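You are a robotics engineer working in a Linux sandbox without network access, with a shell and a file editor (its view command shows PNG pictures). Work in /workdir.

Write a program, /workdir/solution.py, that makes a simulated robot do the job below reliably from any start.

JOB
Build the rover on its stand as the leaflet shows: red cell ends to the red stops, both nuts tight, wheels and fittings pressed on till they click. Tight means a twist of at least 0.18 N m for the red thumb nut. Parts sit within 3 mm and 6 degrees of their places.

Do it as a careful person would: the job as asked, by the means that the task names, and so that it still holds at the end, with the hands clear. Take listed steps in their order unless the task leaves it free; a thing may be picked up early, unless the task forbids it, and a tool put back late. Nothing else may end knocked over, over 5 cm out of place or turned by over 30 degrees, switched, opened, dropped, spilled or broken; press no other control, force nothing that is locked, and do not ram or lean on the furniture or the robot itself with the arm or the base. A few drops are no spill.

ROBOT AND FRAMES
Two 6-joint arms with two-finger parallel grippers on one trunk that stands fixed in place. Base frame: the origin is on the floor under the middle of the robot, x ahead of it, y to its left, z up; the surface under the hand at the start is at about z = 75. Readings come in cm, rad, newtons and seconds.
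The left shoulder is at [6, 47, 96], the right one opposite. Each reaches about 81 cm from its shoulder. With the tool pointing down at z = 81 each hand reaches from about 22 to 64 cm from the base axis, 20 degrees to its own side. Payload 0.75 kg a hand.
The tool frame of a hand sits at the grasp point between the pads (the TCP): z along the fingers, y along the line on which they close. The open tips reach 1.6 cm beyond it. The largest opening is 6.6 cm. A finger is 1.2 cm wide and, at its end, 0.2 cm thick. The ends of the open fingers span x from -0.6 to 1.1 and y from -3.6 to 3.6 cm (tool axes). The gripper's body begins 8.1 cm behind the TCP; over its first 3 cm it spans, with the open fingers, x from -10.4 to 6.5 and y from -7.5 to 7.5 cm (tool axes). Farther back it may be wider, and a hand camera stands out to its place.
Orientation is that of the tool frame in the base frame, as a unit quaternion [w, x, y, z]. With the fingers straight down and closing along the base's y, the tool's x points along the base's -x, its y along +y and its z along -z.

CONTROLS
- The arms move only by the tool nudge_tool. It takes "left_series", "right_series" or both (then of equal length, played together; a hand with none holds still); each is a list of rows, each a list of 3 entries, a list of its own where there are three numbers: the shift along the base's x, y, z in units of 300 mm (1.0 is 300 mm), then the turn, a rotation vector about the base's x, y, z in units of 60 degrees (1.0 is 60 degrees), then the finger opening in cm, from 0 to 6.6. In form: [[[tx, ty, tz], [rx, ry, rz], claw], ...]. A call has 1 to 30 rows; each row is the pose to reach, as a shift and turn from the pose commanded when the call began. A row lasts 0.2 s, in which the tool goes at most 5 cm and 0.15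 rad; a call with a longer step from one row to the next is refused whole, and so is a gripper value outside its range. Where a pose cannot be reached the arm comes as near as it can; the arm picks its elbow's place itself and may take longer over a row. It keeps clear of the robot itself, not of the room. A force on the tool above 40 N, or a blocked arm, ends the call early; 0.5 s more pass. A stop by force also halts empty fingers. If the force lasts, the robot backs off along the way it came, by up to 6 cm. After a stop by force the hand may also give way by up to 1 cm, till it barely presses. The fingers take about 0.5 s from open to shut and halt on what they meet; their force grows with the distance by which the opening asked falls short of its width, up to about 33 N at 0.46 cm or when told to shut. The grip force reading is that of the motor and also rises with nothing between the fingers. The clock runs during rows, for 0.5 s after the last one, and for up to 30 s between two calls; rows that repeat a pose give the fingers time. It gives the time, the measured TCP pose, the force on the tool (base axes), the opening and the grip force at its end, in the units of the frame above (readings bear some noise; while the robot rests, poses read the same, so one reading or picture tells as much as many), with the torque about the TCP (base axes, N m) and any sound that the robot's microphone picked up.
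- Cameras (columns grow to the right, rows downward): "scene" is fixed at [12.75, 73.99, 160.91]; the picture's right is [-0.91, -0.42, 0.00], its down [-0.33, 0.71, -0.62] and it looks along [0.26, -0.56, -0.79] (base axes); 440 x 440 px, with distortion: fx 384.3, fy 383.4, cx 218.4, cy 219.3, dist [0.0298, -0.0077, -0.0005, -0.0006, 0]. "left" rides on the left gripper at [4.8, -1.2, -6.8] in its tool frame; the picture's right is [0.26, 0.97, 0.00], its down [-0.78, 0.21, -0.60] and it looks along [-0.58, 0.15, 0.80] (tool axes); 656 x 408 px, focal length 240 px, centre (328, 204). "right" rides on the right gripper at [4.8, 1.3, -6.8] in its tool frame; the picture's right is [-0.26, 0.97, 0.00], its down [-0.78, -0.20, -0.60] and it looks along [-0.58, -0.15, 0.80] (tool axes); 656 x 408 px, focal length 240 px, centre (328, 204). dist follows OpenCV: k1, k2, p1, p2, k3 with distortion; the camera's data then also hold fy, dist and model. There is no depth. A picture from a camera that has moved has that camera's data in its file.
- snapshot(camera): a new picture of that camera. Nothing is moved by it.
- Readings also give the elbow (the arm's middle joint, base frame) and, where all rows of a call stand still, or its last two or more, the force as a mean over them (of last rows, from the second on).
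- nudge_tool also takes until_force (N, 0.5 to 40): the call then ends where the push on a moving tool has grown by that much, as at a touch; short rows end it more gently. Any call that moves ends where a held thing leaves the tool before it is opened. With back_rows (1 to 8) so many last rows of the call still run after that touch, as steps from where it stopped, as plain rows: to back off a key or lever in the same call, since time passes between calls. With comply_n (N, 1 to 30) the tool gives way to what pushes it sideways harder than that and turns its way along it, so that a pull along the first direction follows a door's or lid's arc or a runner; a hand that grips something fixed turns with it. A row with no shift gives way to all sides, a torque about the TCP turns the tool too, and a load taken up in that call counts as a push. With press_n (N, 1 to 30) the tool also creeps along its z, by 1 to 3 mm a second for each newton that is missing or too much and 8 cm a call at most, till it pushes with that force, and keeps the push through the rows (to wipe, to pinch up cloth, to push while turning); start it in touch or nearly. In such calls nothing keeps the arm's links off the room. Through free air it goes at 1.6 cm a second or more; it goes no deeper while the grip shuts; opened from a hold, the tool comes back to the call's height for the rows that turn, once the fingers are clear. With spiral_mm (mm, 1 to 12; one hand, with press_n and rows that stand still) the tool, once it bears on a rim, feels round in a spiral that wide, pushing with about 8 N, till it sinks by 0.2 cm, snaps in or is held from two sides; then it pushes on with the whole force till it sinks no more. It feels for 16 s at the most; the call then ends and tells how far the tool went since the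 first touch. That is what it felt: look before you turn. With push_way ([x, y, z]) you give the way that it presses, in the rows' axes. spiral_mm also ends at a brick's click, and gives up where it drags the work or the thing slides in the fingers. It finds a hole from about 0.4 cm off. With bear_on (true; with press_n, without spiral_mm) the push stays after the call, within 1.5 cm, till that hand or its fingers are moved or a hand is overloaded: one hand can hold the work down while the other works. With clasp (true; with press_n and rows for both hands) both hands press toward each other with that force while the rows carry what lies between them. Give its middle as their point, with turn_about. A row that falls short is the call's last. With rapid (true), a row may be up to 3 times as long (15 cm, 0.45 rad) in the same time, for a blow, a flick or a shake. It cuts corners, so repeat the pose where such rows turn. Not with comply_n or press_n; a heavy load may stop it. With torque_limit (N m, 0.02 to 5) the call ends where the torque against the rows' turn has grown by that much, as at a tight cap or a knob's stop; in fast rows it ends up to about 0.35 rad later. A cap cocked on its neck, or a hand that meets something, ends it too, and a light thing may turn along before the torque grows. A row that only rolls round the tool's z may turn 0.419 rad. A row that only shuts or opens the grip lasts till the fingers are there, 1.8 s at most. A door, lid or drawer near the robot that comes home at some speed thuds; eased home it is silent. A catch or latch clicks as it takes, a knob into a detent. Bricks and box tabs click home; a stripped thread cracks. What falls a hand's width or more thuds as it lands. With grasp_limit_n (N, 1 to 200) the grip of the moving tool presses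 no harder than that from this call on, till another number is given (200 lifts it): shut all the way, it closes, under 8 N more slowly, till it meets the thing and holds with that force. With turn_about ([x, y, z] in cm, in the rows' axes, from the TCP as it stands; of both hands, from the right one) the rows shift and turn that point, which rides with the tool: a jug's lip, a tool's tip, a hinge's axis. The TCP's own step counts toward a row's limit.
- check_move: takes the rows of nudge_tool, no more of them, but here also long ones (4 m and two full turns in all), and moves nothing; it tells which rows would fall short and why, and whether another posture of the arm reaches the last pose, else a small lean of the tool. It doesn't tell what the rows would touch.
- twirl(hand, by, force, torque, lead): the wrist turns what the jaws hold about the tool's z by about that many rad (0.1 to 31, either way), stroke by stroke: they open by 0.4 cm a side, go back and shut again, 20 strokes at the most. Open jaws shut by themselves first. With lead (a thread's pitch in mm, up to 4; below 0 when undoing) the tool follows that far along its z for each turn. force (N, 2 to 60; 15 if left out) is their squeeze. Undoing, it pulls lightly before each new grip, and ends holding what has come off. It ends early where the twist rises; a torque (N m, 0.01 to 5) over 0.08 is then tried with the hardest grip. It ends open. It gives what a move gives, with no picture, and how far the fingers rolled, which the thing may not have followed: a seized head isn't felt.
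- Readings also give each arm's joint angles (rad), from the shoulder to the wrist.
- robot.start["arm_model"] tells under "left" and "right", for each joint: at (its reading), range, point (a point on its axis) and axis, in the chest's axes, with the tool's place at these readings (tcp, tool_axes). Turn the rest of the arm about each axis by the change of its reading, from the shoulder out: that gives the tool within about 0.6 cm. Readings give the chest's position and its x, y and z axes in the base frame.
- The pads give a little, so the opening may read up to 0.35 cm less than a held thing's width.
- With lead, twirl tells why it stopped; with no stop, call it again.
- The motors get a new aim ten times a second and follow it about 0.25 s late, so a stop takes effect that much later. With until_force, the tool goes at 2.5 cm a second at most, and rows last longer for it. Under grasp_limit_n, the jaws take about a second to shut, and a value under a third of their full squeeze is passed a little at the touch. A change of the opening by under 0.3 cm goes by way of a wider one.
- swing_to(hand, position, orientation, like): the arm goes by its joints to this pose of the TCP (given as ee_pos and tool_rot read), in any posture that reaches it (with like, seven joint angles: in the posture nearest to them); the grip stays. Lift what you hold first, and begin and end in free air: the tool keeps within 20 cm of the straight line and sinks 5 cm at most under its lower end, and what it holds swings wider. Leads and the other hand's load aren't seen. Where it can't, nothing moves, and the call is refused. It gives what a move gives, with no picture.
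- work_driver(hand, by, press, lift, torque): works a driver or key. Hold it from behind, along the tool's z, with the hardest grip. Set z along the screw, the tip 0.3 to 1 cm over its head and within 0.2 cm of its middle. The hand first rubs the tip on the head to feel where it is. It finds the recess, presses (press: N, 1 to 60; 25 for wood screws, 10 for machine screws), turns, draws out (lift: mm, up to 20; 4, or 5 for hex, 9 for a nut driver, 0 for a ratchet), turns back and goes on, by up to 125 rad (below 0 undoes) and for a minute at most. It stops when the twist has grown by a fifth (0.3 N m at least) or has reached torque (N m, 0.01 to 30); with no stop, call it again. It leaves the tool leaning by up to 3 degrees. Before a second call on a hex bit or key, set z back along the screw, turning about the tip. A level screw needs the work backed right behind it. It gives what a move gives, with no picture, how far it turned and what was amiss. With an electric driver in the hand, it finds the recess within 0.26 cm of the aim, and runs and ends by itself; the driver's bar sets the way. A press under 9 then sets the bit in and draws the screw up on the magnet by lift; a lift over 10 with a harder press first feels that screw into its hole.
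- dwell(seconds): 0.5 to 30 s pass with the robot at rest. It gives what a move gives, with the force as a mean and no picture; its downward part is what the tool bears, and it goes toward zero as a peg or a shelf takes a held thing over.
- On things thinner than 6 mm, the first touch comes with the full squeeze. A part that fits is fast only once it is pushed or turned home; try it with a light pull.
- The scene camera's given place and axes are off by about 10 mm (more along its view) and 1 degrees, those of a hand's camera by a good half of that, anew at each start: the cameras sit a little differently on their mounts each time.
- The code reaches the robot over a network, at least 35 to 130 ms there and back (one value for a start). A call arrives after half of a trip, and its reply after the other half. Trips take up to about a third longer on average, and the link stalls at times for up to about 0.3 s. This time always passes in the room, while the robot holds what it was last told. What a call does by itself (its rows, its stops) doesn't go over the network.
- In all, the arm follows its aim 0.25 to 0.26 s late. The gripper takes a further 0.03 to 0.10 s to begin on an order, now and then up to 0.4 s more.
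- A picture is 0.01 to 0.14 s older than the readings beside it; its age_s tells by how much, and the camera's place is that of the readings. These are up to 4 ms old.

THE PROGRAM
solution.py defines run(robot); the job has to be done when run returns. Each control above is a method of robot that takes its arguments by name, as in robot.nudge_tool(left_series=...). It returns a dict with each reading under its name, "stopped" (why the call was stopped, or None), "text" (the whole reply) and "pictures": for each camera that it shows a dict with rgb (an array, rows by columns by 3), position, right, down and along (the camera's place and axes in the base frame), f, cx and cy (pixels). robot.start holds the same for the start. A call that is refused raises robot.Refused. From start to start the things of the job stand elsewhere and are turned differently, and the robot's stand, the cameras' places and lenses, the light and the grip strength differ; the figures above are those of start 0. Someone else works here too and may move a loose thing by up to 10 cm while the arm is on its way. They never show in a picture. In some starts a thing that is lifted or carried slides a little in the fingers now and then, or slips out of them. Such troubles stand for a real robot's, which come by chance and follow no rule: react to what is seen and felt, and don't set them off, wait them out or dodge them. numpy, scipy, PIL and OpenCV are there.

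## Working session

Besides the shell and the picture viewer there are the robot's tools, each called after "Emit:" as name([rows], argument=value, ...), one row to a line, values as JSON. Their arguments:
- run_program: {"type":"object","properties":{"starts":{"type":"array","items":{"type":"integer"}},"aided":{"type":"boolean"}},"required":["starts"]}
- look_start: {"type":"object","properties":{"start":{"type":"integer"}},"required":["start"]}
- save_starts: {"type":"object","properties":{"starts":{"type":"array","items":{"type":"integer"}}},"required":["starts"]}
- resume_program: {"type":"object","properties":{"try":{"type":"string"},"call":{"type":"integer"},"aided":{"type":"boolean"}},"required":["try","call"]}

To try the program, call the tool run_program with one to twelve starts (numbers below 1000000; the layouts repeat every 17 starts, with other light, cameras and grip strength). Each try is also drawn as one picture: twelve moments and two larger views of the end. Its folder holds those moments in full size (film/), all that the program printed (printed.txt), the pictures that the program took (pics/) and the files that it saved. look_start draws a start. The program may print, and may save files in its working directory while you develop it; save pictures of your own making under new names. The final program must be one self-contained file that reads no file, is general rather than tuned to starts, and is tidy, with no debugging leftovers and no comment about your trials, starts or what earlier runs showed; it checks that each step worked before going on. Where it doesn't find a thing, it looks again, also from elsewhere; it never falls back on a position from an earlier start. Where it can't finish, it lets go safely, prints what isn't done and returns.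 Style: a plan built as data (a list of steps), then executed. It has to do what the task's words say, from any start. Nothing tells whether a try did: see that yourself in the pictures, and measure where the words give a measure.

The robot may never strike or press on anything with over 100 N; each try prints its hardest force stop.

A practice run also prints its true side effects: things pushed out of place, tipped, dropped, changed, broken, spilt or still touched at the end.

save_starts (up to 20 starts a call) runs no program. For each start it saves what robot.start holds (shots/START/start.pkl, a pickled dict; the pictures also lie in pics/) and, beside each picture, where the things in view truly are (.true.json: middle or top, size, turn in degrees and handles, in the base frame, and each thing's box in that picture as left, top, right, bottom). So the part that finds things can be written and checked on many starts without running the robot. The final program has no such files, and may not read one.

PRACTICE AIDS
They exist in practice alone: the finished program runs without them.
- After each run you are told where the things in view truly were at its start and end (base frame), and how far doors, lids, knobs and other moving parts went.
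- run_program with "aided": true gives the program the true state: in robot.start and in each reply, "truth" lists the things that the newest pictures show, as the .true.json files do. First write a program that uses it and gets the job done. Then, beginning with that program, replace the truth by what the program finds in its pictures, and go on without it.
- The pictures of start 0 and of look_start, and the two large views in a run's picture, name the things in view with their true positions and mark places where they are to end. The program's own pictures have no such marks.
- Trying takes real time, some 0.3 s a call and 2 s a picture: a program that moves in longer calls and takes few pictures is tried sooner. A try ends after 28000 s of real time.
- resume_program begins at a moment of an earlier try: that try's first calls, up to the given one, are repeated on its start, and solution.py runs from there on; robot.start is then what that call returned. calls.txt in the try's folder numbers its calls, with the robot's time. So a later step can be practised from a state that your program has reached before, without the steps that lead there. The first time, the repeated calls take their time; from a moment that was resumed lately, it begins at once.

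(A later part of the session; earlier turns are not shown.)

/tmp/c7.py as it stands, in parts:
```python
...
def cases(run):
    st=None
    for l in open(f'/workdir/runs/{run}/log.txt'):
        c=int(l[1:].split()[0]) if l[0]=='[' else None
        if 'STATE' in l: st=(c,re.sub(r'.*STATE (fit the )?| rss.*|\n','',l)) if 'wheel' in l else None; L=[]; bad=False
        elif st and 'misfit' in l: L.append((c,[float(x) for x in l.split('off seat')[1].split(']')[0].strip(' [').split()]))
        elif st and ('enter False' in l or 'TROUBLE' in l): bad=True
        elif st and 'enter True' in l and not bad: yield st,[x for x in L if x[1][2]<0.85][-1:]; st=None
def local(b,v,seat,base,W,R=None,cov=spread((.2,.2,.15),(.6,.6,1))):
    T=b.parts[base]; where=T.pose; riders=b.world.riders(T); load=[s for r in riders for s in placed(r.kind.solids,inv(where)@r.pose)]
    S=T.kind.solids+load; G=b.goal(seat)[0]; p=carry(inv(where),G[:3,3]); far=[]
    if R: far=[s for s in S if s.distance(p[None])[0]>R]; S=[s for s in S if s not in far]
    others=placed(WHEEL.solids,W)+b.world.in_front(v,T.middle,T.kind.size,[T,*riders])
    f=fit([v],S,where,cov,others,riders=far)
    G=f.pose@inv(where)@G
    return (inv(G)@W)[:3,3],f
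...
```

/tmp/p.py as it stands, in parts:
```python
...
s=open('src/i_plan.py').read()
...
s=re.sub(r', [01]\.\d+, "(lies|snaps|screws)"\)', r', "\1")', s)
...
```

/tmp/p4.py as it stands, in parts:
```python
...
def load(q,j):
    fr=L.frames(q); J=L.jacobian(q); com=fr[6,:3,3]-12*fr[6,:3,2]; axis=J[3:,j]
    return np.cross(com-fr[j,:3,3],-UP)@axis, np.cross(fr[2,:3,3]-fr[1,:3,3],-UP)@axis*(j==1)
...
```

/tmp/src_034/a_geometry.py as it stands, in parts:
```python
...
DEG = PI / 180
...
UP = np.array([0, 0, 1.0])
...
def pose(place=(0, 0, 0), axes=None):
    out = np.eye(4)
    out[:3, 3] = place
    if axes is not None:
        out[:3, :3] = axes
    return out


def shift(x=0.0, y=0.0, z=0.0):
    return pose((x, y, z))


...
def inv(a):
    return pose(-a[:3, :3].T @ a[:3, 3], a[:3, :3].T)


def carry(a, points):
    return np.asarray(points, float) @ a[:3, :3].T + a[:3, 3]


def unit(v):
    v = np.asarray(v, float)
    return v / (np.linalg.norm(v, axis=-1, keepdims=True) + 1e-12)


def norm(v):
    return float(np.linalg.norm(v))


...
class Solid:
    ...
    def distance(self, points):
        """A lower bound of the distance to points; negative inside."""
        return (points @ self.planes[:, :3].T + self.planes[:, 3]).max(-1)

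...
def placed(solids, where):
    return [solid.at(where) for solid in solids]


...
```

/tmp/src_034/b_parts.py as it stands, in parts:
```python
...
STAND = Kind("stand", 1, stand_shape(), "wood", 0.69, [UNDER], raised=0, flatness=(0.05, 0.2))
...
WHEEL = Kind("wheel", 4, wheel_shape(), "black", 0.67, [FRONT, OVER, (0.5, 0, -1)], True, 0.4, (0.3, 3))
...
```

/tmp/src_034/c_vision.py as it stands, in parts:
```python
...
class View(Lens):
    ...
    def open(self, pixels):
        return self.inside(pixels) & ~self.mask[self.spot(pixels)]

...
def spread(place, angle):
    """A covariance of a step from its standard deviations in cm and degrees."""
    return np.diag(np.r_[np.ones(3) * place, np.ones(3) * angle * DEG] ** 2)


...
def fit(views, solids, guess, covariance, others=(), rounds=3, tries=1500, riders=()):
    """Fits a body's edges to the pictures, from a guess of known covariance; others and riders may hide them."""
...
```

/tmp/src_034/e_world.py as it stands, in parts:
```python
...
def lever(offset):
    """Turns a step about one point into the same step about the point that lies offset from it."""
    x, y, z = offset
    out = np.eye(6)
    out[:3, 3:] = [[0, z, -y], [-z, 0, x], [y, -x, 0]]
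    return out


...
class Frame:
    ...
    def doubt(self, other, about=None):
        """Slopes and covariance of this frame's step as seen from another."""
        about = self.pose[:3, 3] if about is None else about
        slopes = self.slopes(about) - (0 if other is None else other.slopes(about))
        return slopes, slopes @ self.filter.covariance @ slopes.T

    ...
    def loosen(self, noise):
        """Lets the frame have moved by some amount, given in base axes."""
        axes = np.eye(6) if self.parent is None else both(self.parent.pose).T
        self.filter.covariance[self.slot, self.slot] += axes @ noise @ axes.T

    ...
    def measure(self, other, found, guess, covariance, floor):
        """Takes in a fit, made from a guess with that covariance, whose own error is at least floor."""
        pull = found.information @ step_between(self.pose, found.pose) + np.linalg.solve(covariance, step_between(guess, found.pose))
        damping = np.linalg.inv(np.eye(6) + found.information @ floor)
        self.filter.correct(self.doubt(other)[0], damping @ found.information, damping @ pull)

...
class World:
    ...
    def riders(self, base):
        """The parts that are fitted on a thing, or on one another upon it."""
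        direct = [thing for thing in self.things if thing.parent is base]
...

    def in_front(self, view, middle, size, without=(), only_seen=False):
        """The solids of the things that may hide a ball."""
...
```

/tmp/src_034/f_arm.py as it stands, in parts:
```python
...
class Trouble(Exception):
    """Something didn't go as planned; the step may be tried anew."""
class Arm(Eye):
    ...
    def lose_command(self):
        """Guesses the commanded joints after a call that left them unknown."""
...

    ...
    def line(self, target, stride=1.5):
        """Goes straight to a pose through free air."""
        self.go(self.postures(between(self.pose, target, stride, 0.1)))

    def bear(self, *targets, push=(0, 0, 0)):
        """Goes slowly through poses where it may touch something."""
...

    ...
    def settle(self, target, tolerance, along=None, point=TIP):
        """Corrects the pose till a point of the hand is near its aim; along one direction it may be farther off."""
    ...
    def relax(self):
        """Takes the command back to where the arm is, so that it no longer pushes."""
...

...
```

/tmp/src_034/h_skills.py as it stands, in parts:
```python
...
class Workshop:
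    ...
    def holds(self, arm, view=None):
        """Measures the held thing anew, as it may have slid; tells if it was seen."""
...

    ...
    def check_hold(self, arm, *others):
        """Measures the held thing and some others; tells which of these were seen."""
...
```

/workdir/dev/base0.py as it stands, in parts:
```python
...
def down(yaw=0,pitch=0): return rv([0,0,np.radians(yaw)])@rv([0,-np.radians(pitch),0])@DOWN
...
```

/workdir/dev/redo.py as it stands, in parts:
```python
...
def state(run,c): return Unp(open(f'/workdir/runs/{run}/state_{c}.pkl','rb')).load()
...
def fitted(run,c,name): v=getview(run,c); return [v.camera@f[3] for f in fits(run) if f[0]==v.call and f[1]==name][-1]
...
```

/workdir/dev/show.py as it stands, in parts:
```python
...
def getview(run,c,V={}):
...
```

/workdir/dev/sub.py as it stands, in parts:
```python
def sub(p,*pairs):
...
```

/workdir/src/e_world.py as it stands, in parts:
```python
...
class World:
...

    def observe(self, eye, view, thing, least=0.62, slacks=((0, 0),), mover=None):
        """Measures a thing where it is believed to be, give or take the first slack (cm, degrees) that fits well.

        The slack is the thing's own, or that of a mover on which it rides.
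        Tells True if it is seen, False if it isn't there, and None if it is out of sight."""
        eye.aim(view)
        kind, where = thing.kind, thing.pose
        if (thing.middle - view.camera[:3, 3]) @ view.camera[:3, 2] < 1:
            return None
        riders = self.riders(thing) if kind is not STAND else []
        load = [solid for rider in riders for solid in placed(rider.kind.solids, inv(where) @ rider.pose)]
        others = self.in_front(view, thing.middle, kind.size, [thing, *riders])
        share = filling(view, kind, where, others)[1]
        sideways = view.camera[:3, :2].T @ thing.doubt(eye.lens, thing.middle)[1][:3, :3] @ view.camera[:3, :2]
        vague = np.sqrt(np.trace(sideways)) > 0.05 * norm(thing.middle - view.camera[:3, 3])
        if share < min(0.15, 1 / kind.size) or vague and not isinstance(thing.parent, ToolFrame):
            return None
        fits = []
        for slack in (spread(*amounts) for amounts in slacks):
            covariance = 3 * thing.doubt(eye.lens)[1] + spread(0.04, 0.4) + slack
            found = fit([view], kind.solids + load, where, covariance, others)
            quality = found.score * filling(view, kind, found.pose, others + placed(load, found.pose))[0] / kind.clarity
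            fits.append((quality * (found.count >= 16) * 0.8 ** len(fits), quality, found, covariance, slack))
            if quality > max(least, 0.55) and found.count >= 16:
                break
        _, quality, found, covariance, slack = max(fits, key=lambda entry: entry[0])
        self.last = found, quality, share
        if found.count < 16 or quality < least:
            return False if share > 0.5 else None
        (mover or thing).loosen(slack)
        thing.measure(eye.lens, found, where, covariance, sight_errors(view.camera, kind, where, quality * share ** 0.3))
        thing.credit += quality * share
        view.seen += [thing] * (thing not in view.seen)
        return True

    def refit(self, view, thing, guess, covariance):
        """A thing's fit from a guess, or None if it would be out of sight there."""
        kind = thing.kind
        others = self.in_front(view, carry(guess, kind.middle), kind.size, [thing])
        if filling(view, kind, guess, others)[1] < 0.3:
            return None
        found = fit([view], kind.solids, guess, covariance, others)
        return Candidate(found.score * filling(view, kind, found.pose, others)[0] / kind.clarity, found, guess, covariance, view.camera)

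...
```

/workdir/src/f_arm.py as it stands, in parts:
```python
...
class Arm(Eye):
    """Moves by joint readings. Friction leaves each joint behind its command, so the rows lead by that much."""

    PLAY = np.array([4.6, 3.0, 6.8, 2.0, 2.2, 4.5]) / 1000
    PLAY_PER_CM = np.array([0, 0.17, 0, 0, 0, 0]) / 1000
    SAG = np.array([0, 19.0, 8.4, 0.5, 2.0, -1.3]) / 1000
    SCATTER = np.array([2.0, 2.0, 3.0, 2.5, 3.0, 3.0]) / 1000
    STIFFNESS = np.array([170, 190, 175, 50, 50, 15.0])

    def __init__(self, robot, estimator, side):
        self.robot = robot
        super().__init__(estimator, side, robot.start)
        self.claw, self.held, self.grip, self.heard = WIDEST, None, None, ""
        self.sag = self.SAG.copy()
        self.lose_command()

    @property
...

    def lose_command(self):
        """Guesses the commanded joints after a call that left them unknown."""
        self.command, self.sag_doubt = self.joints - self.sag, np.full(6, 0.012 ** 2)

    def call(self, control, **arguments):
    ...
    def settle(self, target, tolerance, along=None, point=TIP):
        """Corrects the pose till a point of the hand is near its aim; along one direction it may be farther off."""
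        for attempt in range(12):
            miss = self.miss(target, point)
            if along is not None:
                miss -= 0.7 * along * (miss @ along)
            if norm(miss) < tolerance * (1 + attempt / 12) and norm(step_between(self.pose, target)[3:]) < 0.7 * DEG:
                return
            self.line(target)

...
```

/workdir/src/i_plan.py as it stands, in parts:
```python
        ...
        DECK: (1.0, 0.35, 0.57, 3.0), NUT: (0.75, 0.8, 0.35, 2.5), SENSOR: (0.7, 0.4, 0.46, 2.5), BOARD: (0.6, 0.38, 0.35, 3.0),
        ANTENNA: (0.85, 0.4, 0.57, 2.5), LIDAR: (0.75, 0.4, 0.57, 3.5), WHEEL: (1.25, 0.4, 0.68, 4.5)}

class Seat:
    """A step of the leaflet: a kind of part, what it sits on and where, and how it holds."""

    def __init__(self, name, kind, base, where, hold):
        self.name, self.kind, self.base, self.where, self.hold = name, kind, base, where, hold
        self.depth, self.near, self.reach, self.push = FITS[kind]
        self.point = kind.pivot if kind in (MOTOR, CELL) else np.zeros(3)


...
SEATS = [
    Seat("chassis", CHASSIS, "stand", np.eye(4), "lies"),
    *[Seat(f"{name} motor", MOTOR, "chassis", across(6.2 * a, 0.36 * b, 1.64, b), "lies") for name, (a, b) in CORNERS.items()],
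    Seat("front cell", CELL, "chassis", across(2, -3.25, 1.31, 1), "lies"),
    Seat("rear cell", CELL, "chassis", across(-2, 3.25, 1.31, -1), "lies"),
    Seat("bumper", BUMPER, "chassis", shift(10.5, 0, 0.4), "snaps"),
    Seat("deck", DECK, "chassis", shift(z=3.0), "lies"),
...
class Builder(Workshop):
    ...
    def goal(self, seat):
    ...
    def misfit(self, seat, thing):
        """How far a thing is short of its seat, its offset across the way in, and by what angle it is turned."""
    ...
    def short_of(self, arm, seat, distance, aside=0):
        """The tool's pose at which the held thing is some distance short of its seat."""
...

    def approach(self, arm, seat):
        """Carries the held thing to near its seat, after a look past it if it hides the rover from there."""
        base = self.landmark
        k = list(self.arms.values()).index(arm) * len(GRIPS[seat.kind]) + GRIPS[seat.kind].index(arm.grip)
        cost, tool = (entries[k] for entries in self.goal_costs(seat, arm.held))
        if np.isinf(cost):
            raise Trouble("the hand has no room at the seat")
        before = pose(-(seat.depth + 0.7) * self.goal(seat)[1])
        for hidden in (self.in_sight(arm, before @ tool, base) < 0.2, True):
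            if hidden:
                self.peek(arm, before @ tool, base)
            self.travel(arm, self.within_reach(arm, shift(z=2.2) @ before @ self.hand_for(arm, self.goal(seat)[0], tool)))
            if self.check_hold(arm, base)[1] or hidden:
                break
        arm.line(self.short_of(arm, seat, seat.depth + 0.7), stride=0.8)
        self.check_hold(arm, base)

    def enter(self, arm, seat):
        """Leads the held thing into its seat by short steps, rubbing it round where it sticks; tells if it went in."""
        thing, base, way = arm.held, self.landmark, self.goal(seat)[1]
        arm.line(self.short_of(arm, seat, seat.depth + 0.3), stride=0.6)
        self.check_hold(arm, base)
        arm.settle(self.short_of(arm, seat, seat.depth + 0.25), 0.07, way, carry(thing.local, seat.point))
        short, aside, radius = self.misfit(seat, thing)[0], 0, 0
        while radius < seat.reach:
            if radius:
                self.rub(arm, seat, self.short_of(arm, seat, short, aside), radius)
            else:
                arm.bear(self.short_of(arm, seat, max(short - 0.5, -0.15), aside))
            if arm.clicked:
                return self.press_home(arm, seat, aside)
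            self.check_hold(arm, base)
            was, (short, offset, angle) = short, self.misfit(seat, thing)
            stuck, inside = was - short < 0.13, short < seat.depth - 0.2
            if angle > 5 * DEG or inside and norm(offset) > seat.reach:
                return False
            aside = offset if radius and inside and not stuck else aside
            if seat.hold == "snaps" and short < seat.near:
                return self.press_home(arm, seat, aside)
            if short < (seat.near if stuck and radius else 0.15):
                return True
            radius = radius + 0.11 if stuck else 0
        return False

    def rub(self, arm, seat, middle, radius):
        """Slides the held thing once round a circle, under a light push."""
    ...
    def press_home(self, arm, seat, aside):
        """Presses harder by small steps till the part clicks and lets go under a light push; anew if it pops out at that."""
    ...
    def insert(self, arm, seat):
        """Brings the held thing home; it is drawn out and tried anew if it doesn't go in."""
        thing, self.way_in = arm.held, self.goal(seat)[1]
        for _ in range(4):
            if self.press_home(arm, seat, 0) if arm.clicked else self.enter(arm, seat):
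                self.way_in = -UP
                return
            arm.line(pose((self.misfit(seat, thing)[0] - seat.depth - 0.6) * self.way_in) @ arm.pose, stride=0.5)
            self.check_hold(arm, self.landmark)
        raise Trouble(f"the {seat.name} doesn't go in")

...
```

View /workdir/v.png

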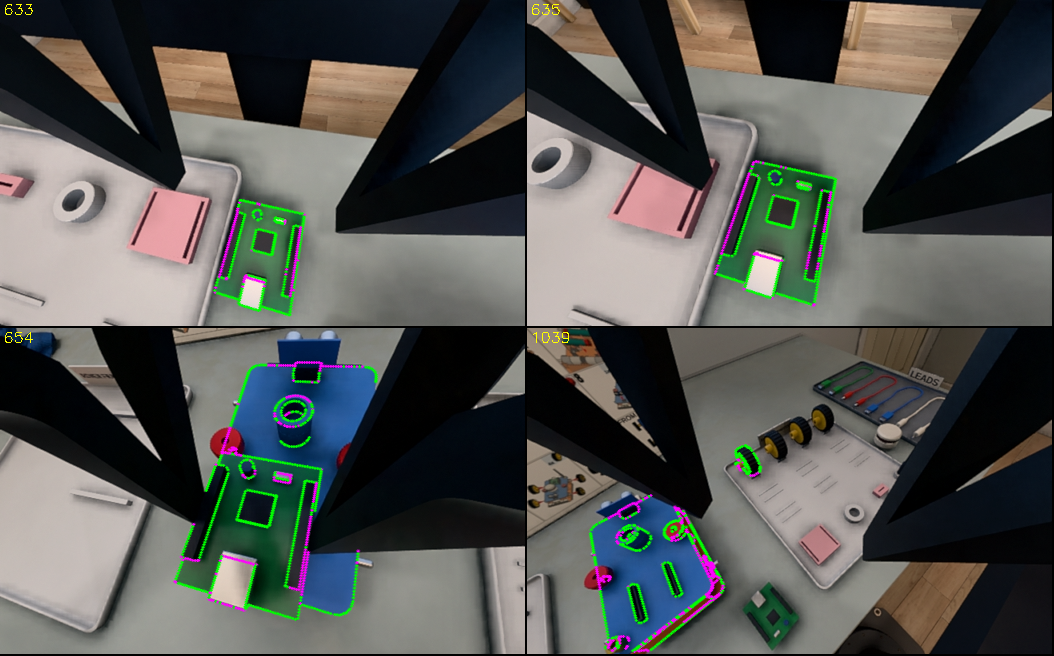

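```bash
cd /workdir; ls runs/034_start36/state_* | sed 's/.*state_//; s/.pkl//' | sort -n | tail -8 | tr '\n' ' '; python - <<'E'
exec(open('/workdir/dev/redo.py').read())
for c in (586,631):
    a=state('034_start36',c).arms['left']; print(c,(a.sag*1000).round(), (np.sqrt(a.sag_doubt)*1000).round(1))
import glob
for f in sorted(glob.glob('/workdir/runs/034_start*/state_*.pkl'))[::9]:
    run=f.split('/')[-2]; c=int(f.split('_')[-1][:-4]); b=state(run,c); print(run,c,[(a.sag*1000).round().tolist() for a in b.arms.values()])
E
grep -h "   ! " runs/03[1-4]_*/log.txt | grep -v "heard\|stops so far: [0-9], the hardest at [0-9]* N'\]$" | cut -d' ' -f6- | cut -c1-260 | sed 's/row [0-9]*/row N/' | sort | uniq -c | sort -rn | head -20
```

```text
283 310 346 367 462 484 586 631 586 [ 3. 23. 21. -3. -9.  4.] [2.  2.  3.  2.5 3.  3. ]
631 [  1.  24.  16. -29.  -7.  32.] [1.8 1.8 2.4 2.1 2.4 2.4]
034_start36 0 [[0.0, 19.0, 8.0, 0.0, 2.0, -1.0], [0.0, 19.0, 8.0, 0.0, 2.0, -1.0]]
034_start36 346 [[4.0, 27.0, 16.0, -9.0, -6.0, 0.0], [6.0, 11.0, 10.0, -9.0, 2.0, -1.0]]
034_start41 111 [[-1.0, 23.0, 9.0, 3.0, -2.0, -9.0], [3.0, 5.0, 14.0, -3.0, -1.0, -1.0]]
034_start41 578 [[2.0, 18.0, 17.0, -3.0, -20.0, 6.0], [3.0, 5.0, 14.0, -3.0, -1.0, -1.0]]
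034_start45 251 [[-1.0, 29.0, 6.0, -1.0, 2.0, -2.0], [-2.0, 1.0, 13.0, 2.0, -2.0, -6.0]]
034_start45 59 [[-1.0, 31.0, 0.0, 5.0, 7.0, -4.0], [-3.0, 15.0, 13.0, 2.0, 2.0, -7.0]]
034_start48 0 [[0.0, 19.0, 8.0, 0.0, 2.0, -1.0], [0.0, 19.0, 8.0, 0.0, 2.0, -1.0]]
034_start48 392 [[5.0, 22.0, 26.0, -6.0, -22.0, 0.0], [-2.0, 14.0, 8.0, 0.0, -4.0, -4.0]]
034_start48 796 [[5.0, 24.0, 13.0, -6.0, -7.0, 7.0], [6.0, 7.0, 9.0, -5.0, -1.0, 5.0]]
034_start49 32 [[6.0, 28.0, 2.0, -10.0, 0.0, 9.0], [6.0, 21.0, 6.0, -6.0, 2.0, 5.0]]
034_start49 676 [[4.0, 22.0, 8.0, -5.0, -13.0, -1.0], [3.0, 9.0, 8.0, -3.0, 3.0, -0.0]]
034_start50 22 [[2.0, 11.0, 13.0, -7.0, -8.0, 4.0], [0.0, 22.0, 14.0, -4.0, -5.0, 3.0]]
034_start50 501 [[-1.0, 24.0, 5.0, 4.0, -4.0, -3.0], [9.0, 13.0, 9.0, -5.0, 0.0, 6.0]]
034_start50 86 [[-4.0, 22.0, 13.0, 7.0, -5.0, -11.0], [5.0, 8.0, 14.0, -5.0, -6.0, -2.0]]
034_start60 281 [[-3.0, 26.0, 8.0, 8.0, 1.0, -12.0], [10.0, 9.0, 14.0, -7.0, -4.0, 7.0]]
034_start60 747 [[0.0, 19.0, 35.0, -8.0, -17.0, -3.0], [7.0, 9.0, 12.0, -5.0, -3.0, -1.0]]
034_start63 1008 [[3.0, 33.0, -8.0, -3.0, 6.0, 2.0], [12.0, 7.0, 20.0, -6.0, -7.0, 13.0]]
034_start63 375 [[-0.0, 33.0, 7.0, 0.0, -3.0, 1.0], [-2.0, 17.0, 8.0, -4.0, 1.0, -0.0]]
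034_start63 796 [[-0.0, 22.0, 9.0, -5.0, -7.0, 5.0], [7.0, 12.0, 12.0, -5.0, -3.0, 6.0]]
      1 ! nudge_tool stopped in row N (right hand): the held thing left the tool; the commanded pose is now the measured one ['stopped in row 4 (right hand): the held thing left the tool; the commanded pose is now the measured one']
      1 ! nudge_tool stopped in row N (left hand): the held thing left the tool; the commanded pose is now the measured one ['stopped in row 7 (left hand): the held thing left the tool; the commanded pose is now the measured one']
      1 ! nudge_tool stopped in row N (left hand): the held thing left the tool; the commanded pose is now the measured one ['stopped in row 2 (left hand): the held thing left the tool; the commanded pose is now the measured one']
      1 ! nudge_tool stopped in row N (left hand): the held thing left the tool; the commanded pose is now the measured one ['stopped in row 12 (left hand): the held thing left the tool; the commanded pose is now the measured one']
      1 ! nudge_tool stopped in row N (left hand): the held thing left the tool; the commanded pose is now the measured one ['stopped in row 1 (left hand): the held thing left the tool; the commanded pose is now the measured one']
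      1 ! nudge_tool stopped in row N (left hand): the force on the tool passed its limit at 40 N (the readings are from after the stop); the commanded pose is now the measured one ['stops so far: 1, the hardest at 40 N', 'stopped in row 1 (left hand): the force on th
      1 ! nudge_tool None ['left hand out of reach, approached as far as the arm can: row N (row 1: joint 2 at its end (1 is at the shoulder); short by 1.1 cm and 0.017 rad)']
```

```bash
cd /workdir; cat > /tmp/s1.py <<'E'
import re,glob,numpy as np
np.set_printoptions(precision=2,suppress=True,linewidth=200)
N=[]
for f in sorted(glob.glob('/workdir/runs/03[1-4]_*/log.txt')):
    st='';prev=0
    for l in open(f):
        if l[0]!='[': continue
        c=int(l[1:].split()[0])
        if 'STATE' in l: st=re.sub(r'.*STATE | rss.*|\n','',l)
        if 'settled' in l:
            a=[np.array(x.split(),float) for x in re.findall(r'\[([^\]]*)\]',l)[1:4]]
            N.append(np.linalg.norm(a[2]))
            if (np.linalg.norm(a[2])>9 or c-prev>11) and np.linalg.norm(a[0])<2: print(f.split('/')[-2],c,st,'n',c-prev,'miss',a[0],'F',a[2])
        prev=c
print(len(N),np.percentile(N,[50,90,97,99]))
E
python /tmp/s1.py
```

```text
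031_start38 189 fit the rear left motor n 13 miss [-0.12  0.15 -0.39] F [-1.1  2.3 11.6]
031_start38 300 fit the front cell n 13 miss [ 0.03  0.2  -0.23] F [-3.2  0.3 10.6]
031_start38 880 fit the scanner n 1 miss [0.09 0.04 0.03] F [-3.6  8.2  3.5]
031_start40 46 make room round the stand n 12 miss [-0.15 -0.01 -0.22] F [-3.7  3.9  7.9]
031_start40 217 fit the front right motor n 13 miss [-0.05  0.07 -0.33] F [ 3.1 -2.6  7.4]
031_start40 304 fit the rear left motor n 13 miss [-0.07  0.14 -0.3 ] F [ 3.2 -4.   7.3]
031_start47 182 fit the rear right motor n 13 miss [-0.13  0.1  -0.3 ] F [-3.1  3.4 12.1]
031_start47 284 fit the rear cell n 10 miss [ 0.    0.04 -0.21] F [ 1.3 -2.3 10.7]
031_start51 247 fit the rear left motor n 9 miss [ 0.03  0.15 -0.18] F [-1.   0.8  9. ]
032_start52 202 fit the rear right motor n 13 miss [-0.02  0.16 -0.26] F [-2.1  1.7  6.1]
032_start52 308 fit the rear cell n 11 miss [ 0.    0.19 -0.17] F [-5.3  3.7 10.4]
032_start52 367 fit the bumper n 5 miss [ 0.02  0.02 -0.19] F [-8.4  2.4 -4. ]
032_start52 401 fit the bumper n 12 miss [ 0.07 -0.08  0.63] F [ 5.4 -1.7 -0.8]
032_start52 432 fit the bumper n 12 miss [ 0.15 -0.09  0.49] F [2.7 0.  1.5]
032_start54 110 fit the front right motor n 13 miss [-0.1   0.17 -0.31] F [-1.2  0.7  9.2]
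032_start57 38 make room round the stand n 9 miss [-0.07  0.03 -0.22] F [-0.3  1.  10.1]
032_start57 165 fit the front right motor n 12 miss [-0.05  0.09 -0.24] F [-3.2  3.9  6.6]
032_start57 211 fit the rear left motor n 12 miss [-0.08  0.09 -0.22] F [-3.9  8.7  8.7]
032_start64 236 fit the rear cell n 13 miss [-0.1   0.27 -0.45] F [-2.5  0.5 16.9]
033_start36 199 fit the rear right motor n 13 miss [-0.08  0.08 -0.25] F [ 1.9 -2.7  3.5]
033_start44 209 fit the front cell n 13 miss [-0.04  0.18 -0.34] F [-0.6 -0.8 10.8]
033_start44 252 fit the rear cell n 13 miss [-0.09  0.28 -0.53] F [-2.3  0.3 15.2]
033_start56 116 fit the front right motor n 13 miss [-0.09  0.11 -0.22] F [ 1.2 -1.5  7.3]
033_start56 155 fit the rear left motor n 13 miss [-0.08  0.15 -0.42] F [-2.9  2.  15.9]
033_start56 266 fit the front cell n 13 miss [-0.07  0.13 -0.33] F [-1.9 -1.  14.7]
033_start56 303 fit the rear cell n 12 miss [-0.12 -0.04 -0.2 ] F [ 4.4 -0.4  4.9]
033_start56 330 fit the rear cell n 13 miss [-0.02  0.21 -0.35] F [-3.9 -0.3 12.1]
033_start56 749 fit the sensor n 13 miss [-0.2   0.15 -0.33] F [ 1.   1.2 13.3]
033_start60 160 fit the front right motor n 13 miss [-0.07  0.07 -0.23] F [-0.6  2.1  5.4]
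033_start60 396 fit the rear cell n 12 miss [ 0.02  0.06 -0.21] F [-3.  -0.6  9.3]
033_start60 876 fit the right nut n 2 miss [0.   0.   0.09] F [ 7.1 -5.8 -0.8]
033_start63 165 fit the rear left motor n 13 miss [-0.07  0.17 -0.25] F [ 0.  -0.9 11.1]
034_start36 649 fit the board n 13 miss [-0.15  0.42 -0.53] F [-3.4  2.7 25.4]
034_start36 886 fit the board n 0 miss [-0.12  0.16 -0.4 ] F [0.6 0.2 9.6]
034_start41 219 fit the rear cell n 13 miss [-0.16  0.03 -0.31] F [-2.5  5.9  8.9]
034_start41 267 fit the bumper n 12 miss [-0.04 -0.18  0.06] F [0.4 0.2 4.4]
034_start41 324 fit the bumper n 12 miss [-0.03  0.19 -0.03] F [ 1.1 -6.1  5.5]
034_start41 430 fit the bumper n 12 miss [ 0.03  0.14 -0.05] F [-0.6 -4.9  4.8]
034_start45 226 fit the rear cell n 13 miss [-0.06  0.13 -0.24] F [-1.2 -1.  10.9]
034_start48 321 fit the rear cell n 13 miss [-0.11 -0.21 -0.39] F [-3.1 -0.9 16.5]
034_start48 993 fit the front right wheel n 2 miss [-0.04  0.04  0.01] F [ 8.9 -0.3 -1.7]
034_start49 178 fit the rear right motor n 13 miss [-0.15  0.21 -0.32] F [-0.7  1.7 13.2]
034_start49 228 fit the front cell n 12 miss [-0.    0.02 -0.22] F [-0.7 -0.7  5.9]
034_start49 270 fit the rear cell n 13 miss [-0.48 -0.17 -0.74] F [ 0.9 -1.2 26.5]
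034_start60 153 fit the front right motor n 13 miss [-0.03  0.18 -0.34] F [-2.5  1.5 10.5]
034_start63 152 fit the rear left motor n 13 miss [ 0.05  0.2  -0.34] F [ 2.1 -7.1  7.9]
1865 [ 3.23  6.43  7.76 10.92]
```

```bash
cd /workdir; cat > /tmp/c9.py <<'E'
exec(open('/tmp/c7.py').read().split("if __name__")[0])
E=[]
for run in '033_start42 033_start44 033_start56 034_start45 034_start50 034_start60 034_start63 034_start48'.split():
    for (c0,name),L in cases(run):
      for c,off in L:
        b=state(run,c0); seat=next(s for s in SEATS if s.name==name); v=getview(run,c); W=fitted(run,c,'wheel')
        o,f=local(b,v,seat,'chassis',W,4)
        print(run[-2:],c,name[:10].ljust(10),'filter',np.array(off),'| %s s%.2f n%d'%(o,f.score,f.count)); E.append([off,o,(o+off)/2])
E=np.array(E); print(np.sqrt((E[...,:2]**2).mean(0)),E.mean(0), (E[:,1,2]-E[:,0,2]).std())
E
python /tmp/c9.py
```

```text
42 728 front left filter [-0.12 -0.08  0.25] | [-0.17 -0.04  0.37] s0.46 n228
42 762 front righ filter [-0.12  0.01  0.32] | [-0.15  0.04  0.34] s0.51 n237
42 795 rear left  filter [-0.02 -0.26  0.28] | [-0.09 -0.23  0.29] s0.46 n139
42 845 rear right filter [0.04 0.04 0.25] | [0.04 0.04 0.16] s0.53 n262
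44 741 front left filter [-0.17 -0.2   0.39] | [-0.18 -0.06  0.51] s0.47 n290
44 776 front righ filter [ 0.02 -0.14  0.25] | [-0.04  0.    0.18] s0.41 n311
44 811 rear left  filter [ 0.03 -0.12  0.23] | [ 0.15 -0.1   0.19] s0.58 n116
44 864 rear right filter [-0.19 -0.02  0.1 ] | [-0.14 -0.13  0.01] s0.61 n45
56 956 front left filter [ 0.04 -0.    0.28] | [-0.05 -0.03  0.32] s0.46 n215
56 1025 front righ filter [ 0.07 -0.23  0.18] | [ 0.04 -0.39  0.43] s0.40 n126
56 1083 rear left  filter [ 0.   -0.23  0.32] | [ 0.07 -0.24  0.3 ] s0.48 n99
56 1118 rear right filter [ 0.03 -0.2  -0.04] | [ 0.39  0.3  -0.01] s0.47 n116
45 793 front left filter [-0.12  0.07  0.14] | [-0.21  0.02  0.23] s0.45 n250
45 822 front righ filter [0.01 0.02 0.21] | [0.05 0.04 0.16] s0.48 n246
45 852 rear left  filter [-0.01 -0.05  0.07] | [-0.08 -0.15  0.16] s0.44 n142
45 905 rear right filter [-0.02 -0.07  0.22] | [-0.   -0.05  0.25] s0.51 n262
50 777 front left filter [-0.07  0.02  0.11] | [-0.04  0.01  0.09] s0.47 n280
50 811 front righ filter [-0.    0.    0.24] | [0.12 0.08 0.11] s0.45 n318
60 916 front left filter [-0.06  0.02  0.25] | [-0.09  0.    0.29] s0.54 n174
60 973 front righ filter [-0.25 -0.07  0.23] | [-0.02 -0.    0.3 ] s0.58 n181
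63 937 front righ filter [-0.06 -0.02  0.36] | [-0.13 -0.13  0.33] s0.48 n113
63 994 rear left  filter [-0.17 -0.01  0.26] | [-0.05 -0.11  0.3 ] s0.54 n125
63 1040 rear right filter [-0.13 -0.08  0.31] | [-0.09 -0.05  0.08] s0.47 n242
48 851 front left filter [-0.05 -0.09  0.37] | [-0.16  0.02  0.52] s0.43 n365
[[0.1  0.12]
 [0.13 0.14]
 [0.1  0.11]] [[-0.06 -0.07  0.23]
 [-0.03 -0.05  0.25]
 [-0.04 -0.06  0.24]] 0.09841785838480237
```

```bash
cd /workdir; cat > /tmp/s2.py <<'E'
import re,glob,collections
for f in sorted(glob.glob('/workdir/runs/03[1-4]_*/log.txt')):
    st='';C=collections.OrderedDict()
    for l in open(f):
        if l[0]!='[': continue
        c=int(l[1:].split()[0])
        if 'STATE' in l: st=re.sub(r'.*STATE | rss.*|\n','',l)
        m=re.search(r'see (chassis|deck|stand) (None|False) q([\d.]+) sh([\d.]+) n(\d+)',l)
        if m and st.startswith(('fit','tight')) and (m[2]=='False' or float(m[3])<0.15 and int(m[5])>=24): C.setdefault((st,m[1]),[]).append((c,m[2][0],m[3],m[5]))
    for k,v in C.items(): print(f.split('/')[-2],k,len(v),v[:3])
E
python /tmp/s2.py
```

```text
031_start38 ('fit the deck', 'chassis') 1 [(423, 'F', '0.36', '242')]
031_start47 ('fit the deck', 'chassis') 1 [(371, 'F', '0.26', '245')]
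031_start47 ('fit the antenna', 'chassis') 6 [(790, 'N', '0.12', '98'), (804, 'F', '0.59', '244'), (818, 'F', '0.48', '167')]
031_start47 ('fit the antenna', 'deck') 3 [(802, 'F', '0.50', '286'), (804, 'F', '0.42', '316'), (832, 'F', '0.43', '496')]
032_start52 ('fit the bumper', 'chassis') 6 [(387, 'F', '0.40', '365'), (389, 'F', '0.23', '411'), (420, 'F', '0.42', '425')]
032_start54 ('fit the bumper', 'chassis') 6 [(360, 'F', '0.04', '425'), (362, 'F', '0.04', '506'), (367, 'F', '0.04', '428')]
032_start54 ('tighten the left nut', 'deck') 15 [(588, 'F', '0.07', '292'), (590, 'F', '0.06', '361'), (592, 'F', '0.05', '348')]
032_start57 ('fit the deck', 'chassis') 1 [(460, 'F', '0.21', '239')]
033_start45 ('fit the chassis', 'deck') 1 [(44, 'F', '0.09', '288')]
033_start56 ('fit the deck', 'chassis') 1 [(418, 'F', '0.45', '245')]
034_start36 ('fit the board', 'chassis') 2 [(1042, 'F', '0.56', '252'), (1085, 'F', '0.59', '256')]
034_start41 ('fit the bumper', 'chassis') 48 [(269, 'N', '0.02', '27'), (271, 'N', '0.02', '31'), (286, 'N', '0.01', '27')]
034_start41 ('tighten the left nut', 'deck') 42 [(716, 'F', '0.00', '396'), (723, 'F', '0.02', '401'), (725, 'F', '0.02', '353')]
034_start45 ('fit the chassis', 'stand') 1 [(36, 'F', '0.42', '90')]
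034_start45 ('fit the deck', 'chassis') 1 [(314, 'F', '0.31', '265')]
034_start48 ('fit the front right wheel', 'deck') 33 [(950, 'F', '0.21', '179'), (965, 'F', '0.16', '153'), (967, 'F', '0.17', '160')]
034_start49 ('fit the deck', 'chassis') 1 [(372, 'F', '0.36', '375')]
034_start49 ('fit the front left wheel', 'deck') 20 [(989, 'N', '0.11', '173'), (995, 'N', '0.12', '76'), (997, 'N', '0.08', '69')]
034_start60 ('fit the rear right wheel', 'deck') 22 [(1467, 'F', '0.36', '378'), (1469, 'F', '0.37', '357'), (1477, 'F', '0.38', '350')]
```

```bash
cd /workdir; cat > /tmp/s3.py <<'E'
import re,glob,pickle,numpy as np
np.set_printoptions(precision=1,suppress=True,linewidth=200)
for f in sorted(glob.glob('/workdir/runs/03[1-4]_*/log.txt')):
    on=False; out=[]; first=None; looks=[]
    for l in open(f):
        if l[0]!='[': continue
        c=int(l[1:].split()[0])
        if 'STATE' in l: on='fit the bumper' in l
        if on and 'see chassis' in l: looks.append((c,l.split()[5],l.split()[7]))
        if on and 'misfit' in l: first=c; break
    if not first: continue
    R={}
    with open(f.replace('log.txt','replies.pkl'),'rb') as g:
        while True:
            try: c,k,kw,o=pickle.load(g)
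            except EOFError: break
            if k=='nudge_tool': s='left' if 'left_series' in kw else 'right'; R[c]=o[s+'_contact_force'][2],o[s+'_ee_pos'][2]
    print(f.split('/')[-2],[('%.1fN z%.1f'%R[c-1],q) for c,q,n in looks[-3:] if c-1 in R])
E
python /tmp/s3.py
```

```text
031_start38 [('1.2N z83.5', 'q0.80'), ('1.7N z83.0', 'q0.86'), ('1.1N z82.2', 'q0.71')]
031_start47 [('1.1N z83.6', 'q0.80'), ('0.6N z83.0', 'q0.76'), ('2.7N z82.5', 'q0.78')]
031_start51 [('0.8N z82.9', 'q1.10'), ('-0.3N z83.5', 'q1.09'), ('2.6N z82.6', 'q1.02')]
032_start52 [('-1.2N z85.7', 'q0.84'), ('1.2N z82.9', 'q0.88'), ('-0.7N z82.9', 'q0.86')]
032_start54 [('0.8N z87.2', 'q0.68'), ('1.3N z85.0', 'q0.60'), ('0.6N z84.7', 'q0.58')]
032_start57 [('0.9N z85.2', 'q1.23'), ('3.3N z84.5', 'q1.02'), ('1.5N z83.1', 'q1.03')]
032_start64 [('0.1N z85.3', 'q0.88'), ('0.6N z83.6', 'q0.95'), ('0.2N z82.9', 'q0.98')]
033_start36 [('1.3N z85.7', 'q1.14'), ('0.6N z83.5', 'q0.63'), ('2.2N z83.2', 'q0.77')]
033_start41 [('0.4N z85.6', 'q1.15'), ('1.4N z83.5', 'q1.04'), ('0.6N z83.0', 'q1.15')]
033_start42 [('0.9N z85.5', 'q0.78'), ('1.0N z83.6', 'q0.73'), ('0.6N z83.0', 'q0.75')]
033_start44 [('0.0N z85.8', 'q1.02'), ('0.9N z83.4', 'q1.29'), ('-0.3N z82.9', 'q1.06')]
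033_start56 [('-0.1N z84.6', 'q0.94'), ('0.5N z83.3', 'q0.97'), ('-0.4N z82.5', 'q1.01')]
033_start60 [('1.5N z86.2', 'q0.00'), ('0.2N z83.9', 'q0.65'), ('0.8N z83.2', 'q0.72')]
033_start63 [('0.5N z85.6', 'q1.13'), ('0.9N z83.8', 'q0.72'), ('-0.7N z82.8', 'q0.76')]
034_start36 [('1.1N z85.3', 'q1.16'), ('1.4N z83.5', 'q1.09'), ('0.4N z83.0', 'q1.06')]
034_start41 [('1.0N z85.5', 'q1.21'), ('8.3N z83.9', 'q1.02'), ('7.8N z83.2', 'q0.52')]
034_start45 [('1.3N z85.6', 'q0.84'), ('1.4N z83.6', 'q0.87'), ('0.6N z83.2', 'q0.93')]
034_start48 [('0.9N z85.4', 'q0.95'), ('1.2N z83.4', 'q0.95'), ('-0.6N z82.9', 'q0.89')]
034_start49 [('0.4N z85.6', 'q0.81'), ('1.0N z83.4', 'q0.83'), ('0.6N z82.9', 'q0.78')]
034_start50 [('1.7N z85.7', 'q0.88'), ('0.1N z83.6', 'q0.75'), ('1.6N z83.3', 'q0.70')]
034_start60 [('0.8N z85.9', 'q0.90'), ('1.2N z83.8', 'q0.59'), ('-1.8N z83.3', 'q0.42')]
034_start63 [('1.0N z84.9', 'q1.12'), ('1.5N z83.2', 'q1.08'), ('0.5N z83.3', 'q1.04')]
```

```bash
cd /workdir; cat > /tmp/e1.py <<'E'
exec(open('dev/sub.py').read())
sub('f_arm',
'''PLAY = np.array([4.6, 3.0, 6.8, 2.0, 2.2, 4.5]) / 1000''','''PLAY = np.array([4.5, 3.0, 5.8, 1.1, 0.7, 3.0]) / 1000''',
'''        self.sag = self.SAG.copy()
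        self.lose_command()
''','''        self.reset_command(self.joints - self.SAG)
''',
'''    def lose_command(self):
        """Guesses the commanded joints after a call that left them unknown."""
        self.command, self.sag_doubt = self.joints - self.sag, np.full(6, 0.012 ** 2)
''','''    def reset_command(self, command):
        """Starts afresh from some commanded joints, as at the outset or after a stop."""
        self.command, self.sag, self.sag_doubt = command, self.SAG, np.full(6, 0.012 ** 2)
''',
'''                self.lose_command()
''','''                self.reset_command(self.joints if reply["stopped"] else self.joints - self.SAG)
''',
'''        """Corrects the pose till a point of the hand is near its aim; along one direction it may be farther off."""
        for attempt in range(12):
            miss = self.miss(target, point)
''','''        """Corrects the pose till a point of the hand is near its aim or meets something; along one direction it may be farther off."""
        sag = self.sag
        for attempt in range(12):
            miss = self.miss(target, point)
            if attempt and -self.force @ unit(miss) > 8:
                self.sag = sag
                self.relax()
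                return
''')
sub('e_world',
'''    def observe(self, eye, view, thing, least=0.62''','''    def load(self, thing):
        """The solids of the parts that are fitted on a thing, in its own frame."""
        return [solid for rider in self.riders(thing) for solid in placed(rider.kind.solids, inv(thing.pose) @ rider.pose)]

    def observe(self, eye, view, thing, least=0.62''',
'''        riders = self.riders(thing) if kind is not STAND else []
        load = [solid for rider in riders for solid in placed(rider.kind.solids, inv(where) @ rider.pose)]
''','''        riders, load = (self.riders(thing), self.load(thing)) if kind is not STAND else ([], [])
''',
'''            return False if share > 0.5 else None
''','''            return False if share > 0.5 or found.count >= 24 and quality < 0.1 else None
''',
'''    def refit(self, view''','''    def track(self, eye, view, thing, point, mover):
        """Measures a thing by what it and its load show round one point; the mover on which it rides may have slid."""
        eye.aim(view)
        where, solids = thing.pose, thing.kind.solids + self.load(thing)
        near = [solid for solid in solids if solid.distance(carry(inv(where), point[None]))[0] < 4]
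        others = self.in_front(view, thing.middle, thing.kind.size, [thing, *self.riders(thing)])
        fits = []
        for handicap, slack in ((0, spread(0, 0)), (0.05, spread((0.45, 0.45, 0.2), (0.5, 0.5, 2.5)))):
            covariance = 3 * thing.doubt(eye.lens)[1] + spread(0.12, 0.5) + slack
            found = fit([view], near, where, covariance, others, riders=[solid for solid in solids if solid not in near])
            fits.append((found.score - handicap, found, covariance, slack))
        score, found, covariance, slack = max(fits, key=lambda entry: entry[0])
        if found.count < 40 or score < 0.28:
            return False
        mover.loosen(slack)
        arm = lever(where[:3, 3] - point)
        thing.measure(eye.lens, found, where, covariance, arm @ spread(0.11, 0.7) @ arm.T)
        self.last = found, score, 0
        return True

    def refit(self, view''')
sub('i_plan',
'''WHEEL: (1.25, 0.4, 0.68, 4.5)}''','''WHEEL: (1.25, 0.4, 0.68, 3.7)}''',
'''    """A step of the leaflet: a kind of part, what it sits on and where, and how it holds."""

    def __init__(self, name, kind, base, where, hold):
        self.name, self.kind, self.base, self.where, self.hold = name, kind, base, where, hold
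''','''    """A step of the leaflet: a kind of part, what it sits on and where, how it holds, and how far ahead it comes down."""

    def __init__(self, name, kind, base, where, hold, ahead=0.0):
        self.name, self.kind, self.base, self.where, self.hold, self.ahead = name, kind, base, where, hold, ahead
''',
'''shift(10.5, 0, 0.4), "snaps"),''','''shift(10.5, 0, 0.4), "snaps", 0.45),''',
'''    def approach(self, arm, seat):
''','''    def watch(self, arm, seat):
        """Measures the held thing and the rover, for a wheel also by what is round its seat; tells if the rover is seen."""
        view, seen = self.check_hold(arm, self.landmark)
        place = self.goal(seat)[0][:3, 3]
        return seat.kind is WHEEL and self.world.track(arm, view, self.parts["chassis"], place, self.parts["stand"]) or seen

    def jostle(self, way):
        """Allows for the stand having slid under a push along some way."""
        level = way * [1, 1, 0]
        noise = spread(0.05 * norm(level), (0, 0, 1.1 * norm(level)))
        noise[:3, :3] += np.outer(level, level) * 0.2 ** 2
        self.parts["stand"].loosen(noise)

    def approach(self, arm, seat):
''',
'''        before = pose(-(seat.depth + 0.7) * self.goal(seat)[1])
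''','''        ahead = seat.ahead * base.pose[:3, 0]
        before = pose(ahead - (seat.depth + 0.7) * self.goal(seat)[1])
''',
'''            if self.check_hold(arm, base)[1] or hidden:
                break
        arm.line(self.short_of(arm, seat, seat.depth + 0.7), stride=0.8)
        self.check_hold(arm, base)
''','''            if self.watch(arm, seat) or hidden:
                break
        arm.line(self.short_of(arm, seat, seat.depth + 0.7, ahead), stride=0.8)
        self.watch(arm, seat)
''',
'''        thing, base, way = arm.held, self.landmark, self.goal(seat)[1]
        arm.line(self.short_of(arm, seat, seat.depth + 0.3), stride=0.6)
        self.check_hold(arm, base)
        arm.settle(self.short_of(arm, seat, seat.depth + 0.25), 0.07, way, carry(thing.local, seat.point))
        short, aside, radius = self.misfit(seat, thing)[0], 0, 0
        while radius < seat.reach:
            if radius:
                self.rub(arm, seat, self.short_of(arm, seat, short, aside), radius)
            else:
                arm.bear(self.short_of(arm, seat, max(short - 0.5, -0.15), aside))
            if arm.clicked:
                return self.press_home(arm, seat, aside)
            self.check_hold(arm, base)
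            was, (short, offset, angle) = short, self.misfit(seat, thing)
            stuck, inside = was - short < 0.13, short < seat.depth - 0.2
            if angle > 5 * DEG or inside and norm(offset) > seat.reach:
                return False
            aside = offset if radius and inside and not stuck else aside
''','''        thing, way = arm.held, self.goal(seat)[1]
        arm.line(self.short_of(arm, seat, seat.depth + 0.3), stride=0.6)
        self.watch(arm, seat)
        point = carry(thing.local, seat.point)
        arm.settle(self.short_of(arm, seat, seat.depth + 0.25), 0.07, way, point)
        short, aside, radius = self.misfit(seat, thing)[0], 0, 0
        while radius < seat.reach:
            aim = self.short_of(arm, seat, short if radius else max(short - 0.5, -0.15), aside)
            if radius:
                self.rub(arm, seat, aim, radius)
            else:
                arm.bear(aim)
            if arm.clicked:
                return self.press_home(arm, seat, aside)
            drift = np.cross(way, np.cross(way, arm.miss(aim, point)))
            self.jostle(way)
            seen = self.watch(arm, seat)
            was, (short, offset, angle) = short, self.misfit(seat, thing)
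            stuck, inside = was - short < 0.13, short < seat.depth - 0.25
            if seen is False or angle > 5 * DEG or inside and norm(offset) > seat.reach:
                return False
            if radius and inside and not stuck:
                aside = offset
            elif not radius and not inside and norm(drift) > 0.15:
                aside = aside - 0.6 * drift
''',
'''            if self.press_home(arm, seat, 0) if arm.clicked else self.enter(arm, seat):
                self.way_in = -UP
                return
            arm.line(pose((self.misfit(seat, thing)[0] - seat.depth - 0.6) * self.way_in) @ arm.pose, stride=0.5)
            self.check_hold(arm, self.landmark)
''','''            home = self.press_home(arm, seat, 0) if arm.clicked else self.enter(arm, seat)
            self.jostle(self.way_in)
            if home:
                self.way_in = -UP
                return
            arm.line(pose((self.misfit(seat, thing)[0] - seat.depth - 0.6) * self.way_in) @ arm.pose, stride=0.5)
            if self.watch(arm, seat) is False:
                raise Trouble("the rover has shifted")
''')
E
python /tmp/e1.py; cat dev/sub.py; grep -n "observe\|lose_command" dev/stub.py dev/sim.py dev/rstub.py dev/t1.py; cat dev/t1.py
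```

```text
def sub(p,*pairs):
    p='/workdir/src/'+p+'.py' if '.' not in p else p; s=open(p).read()
    for a,b in zip(pairs[::2],pairs[1::2]):
        assert s.count(a)==1,(p,a,s.count(a)); s=s.replace(a,b)
    open(p,'w').write(s)
dev/stub.py:27:Arm.snapshot=snap; Eye.calibrate=lambda s,v:1; World.observe=lambda *a,**k:True; World.check_ends=lambda *a:None; World.discover=lambda *a:None
def attempt(builder, name, action, arguments):
    try:
        action(builder, *arguments); return True
    except (Trouble, builder.robot.Refused) as trouble:
        say('TROUBLE', name, trouble, ' < '.join(f.name for f in traceback.extract_tb(trouble.__traceback__)[:0:-1] if f.name != 'new')); print('[%d] %s: %s' % (DEV['calls'], name, str(trouble)[:70]))
        DEV['troubles'] = DEV.get('troubles', 0) + 1
        if DEV['troubles'] > 14: raise RuntimeError('too many troubles')
        return False
def run(robot):
    b = begin(robot)
    try:
        for b.step in range(getattr(b, 'step', 0), len(PLAN)):
            step = PLAN[b.step]; save_state(b, step[0]); DEV['quiet'] = b.step == 0
            if not carry_out(b, step): print('FAILED', step[0]); break
            if b.step == 0: things(b)
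        else: print('BUILT')
        carry_out(b, ("park", Builder.park, []))
    except Exception:
        say(traceback.format_exc()[-1500:]); print('CRASH', traceback.format_exc()[-200:])
    finish()
```

```bash
cd /workdir; for p in "031_start38 423" "031_start47 371" "032_start57 460" "033_start56 418" "034_start45 314" "034_start49 372" "034_start45 36"; do set -- $p; awk -F'[][ ]' -v a=$2 '$2>=a-2 && $2<=a+1' runs/$1/log.txt | cut -c1-120; echo; done
```

```text
[421 560s]   jaws left (3.76,) gap 3.72
[423 562s]   see chassis False q0.36 sh0.88 n242 d [0. 0. 0.] [0. 0. 0.]
[423 562s]   see deck True q1.25 sh0.85 n397 d [-0.07  0.05  0.12] [-0.5  0.   0.2]
[423 562s]   misfit 0.07 0.10 0.3 off seat [-0.09 -0.02  0.07] [ 0.1 -0.  -0.3]
[423 562s] SEATED deck True off seat [-0.09 -0.02  0.07] [ 0.1 -0.  -0.3]
[423 562s] STATE fit the left nut
[423 562s] route nut [31.48 53.93 75.91] left grip 0 lean 5 relay None

[369 478s]   jaws left (3.76,) gap 3.83
[371 480s]   see chassis False q0.26 sh0.87 n245 d [0. 0. 0.] [0. 0. 0.]
[371 480s]   see deck True q1.03 sh0.84 n401 d [-0.03 -0.08 -0.05] [ 0.4  0.3 -0. ]
[371 480s]   misfit 0.02 0.05 0.2 off seat [ 0.04 -0.04  0.02] [ 0.1 -0.1  0.2]
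[371 480s] SEATED deck True off seat [ 0.04 -0.04  0.02] [ 0.1 -0.1  0.2]
[371 480s] STATE fit the left nut
[371 480s] route nut [33.71 37.19 75.73] left grip 0 lean 2 relay None

[458 618s]   jaws left (3.76,) gap 3.81
[460 620s]   see chassis False q0.21 sh0.85 n239 d [0. 0. 0.] [0. 0. 0.]
[460 620s]   see deck True q1.21 sh0.83 n417 d [ 0.07 -0.02 -0.33] [-0.  -0.2 -0.1]
[460 620s]   misfit -0.02 0.08 0.1 off seat [-0.07  0.04 -0.02] [-0.1 -0.  -0. ]
[460 620s] SEATED deck True off seat [-0.07  0.04 -0.02] [-0.1 -0.  -0. ]
[460 620s] STATE fit the left nut
[460 620s] route nut [27.07 45.62 75.87] left grip 0 lean 0 relay None

[416 546s]   jaws left (3.76,) gap 3.82
[418 547s]   see chassis False q0.45 sh0.81 n245 d [0. 0. 0.] [0. 0. 0.]
[418 547s]   see deck True q1.24 sh0.82 n372 d [-0.02 -0.05  0.01] [-0.   0.2  0. ]
[418 547s]   misfit 0.04 0.06 0.1 off seat [0.05 0.02 0.04] [-0.1 -0.   0.1]
[418 547s] SEATED deck True off seat [0.05 0.02 0.04] [-0.1 -0.   0.1]
[418 547s] STATE fit the left nut
[418 547s] route nut [38.88 23.13 75.71] left grip 0 lean 2 relay None

[312 402s]   jaws left (3.76,) gap 3.84
[314 404s]   see chassis False q0.31 sh0.85 n265 d [0. 0. 0.] [0. 0. 0.]
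[314 404s]   see deck True q1.04 sh0.86 n426 d [ 0.04  0.   -0.  ] [-0.1  0.2 -0.1]
[314 404s]   misfit 0.05 0.08 0.1 off seat [0.01 0.08 0.05] [-0.  -0.1  0.1]
[314 404s] SEATED deck True off seat [0.01 0.08 0.05] [-0.  -0.1  0.1]
[314 404s] STATE fit the left nut rss 201 MB
[314 404s] route nut [31.1  35.12 75.77] left grip 2 lean 6 relay None

[372 515s]   see chassis False q0.36 sh0.69 n375 d [0. 0. 0.] [0. 0. 0.]
[372 515s]   see deck True q0.79 sh0.57 n383 d [-0.05  0.07 -0.07] [-0.4  0.1 -0. ]

[36 106s]   see stand False q0.42 sh0.59 n90 d [0. 0. 0.] [0. 0. 0.]
[36 106s]   see chassis True q1.05 sh0.57 n622 d [0.04 0.   0.65] [ 0.9  0.2 -0.1]
```

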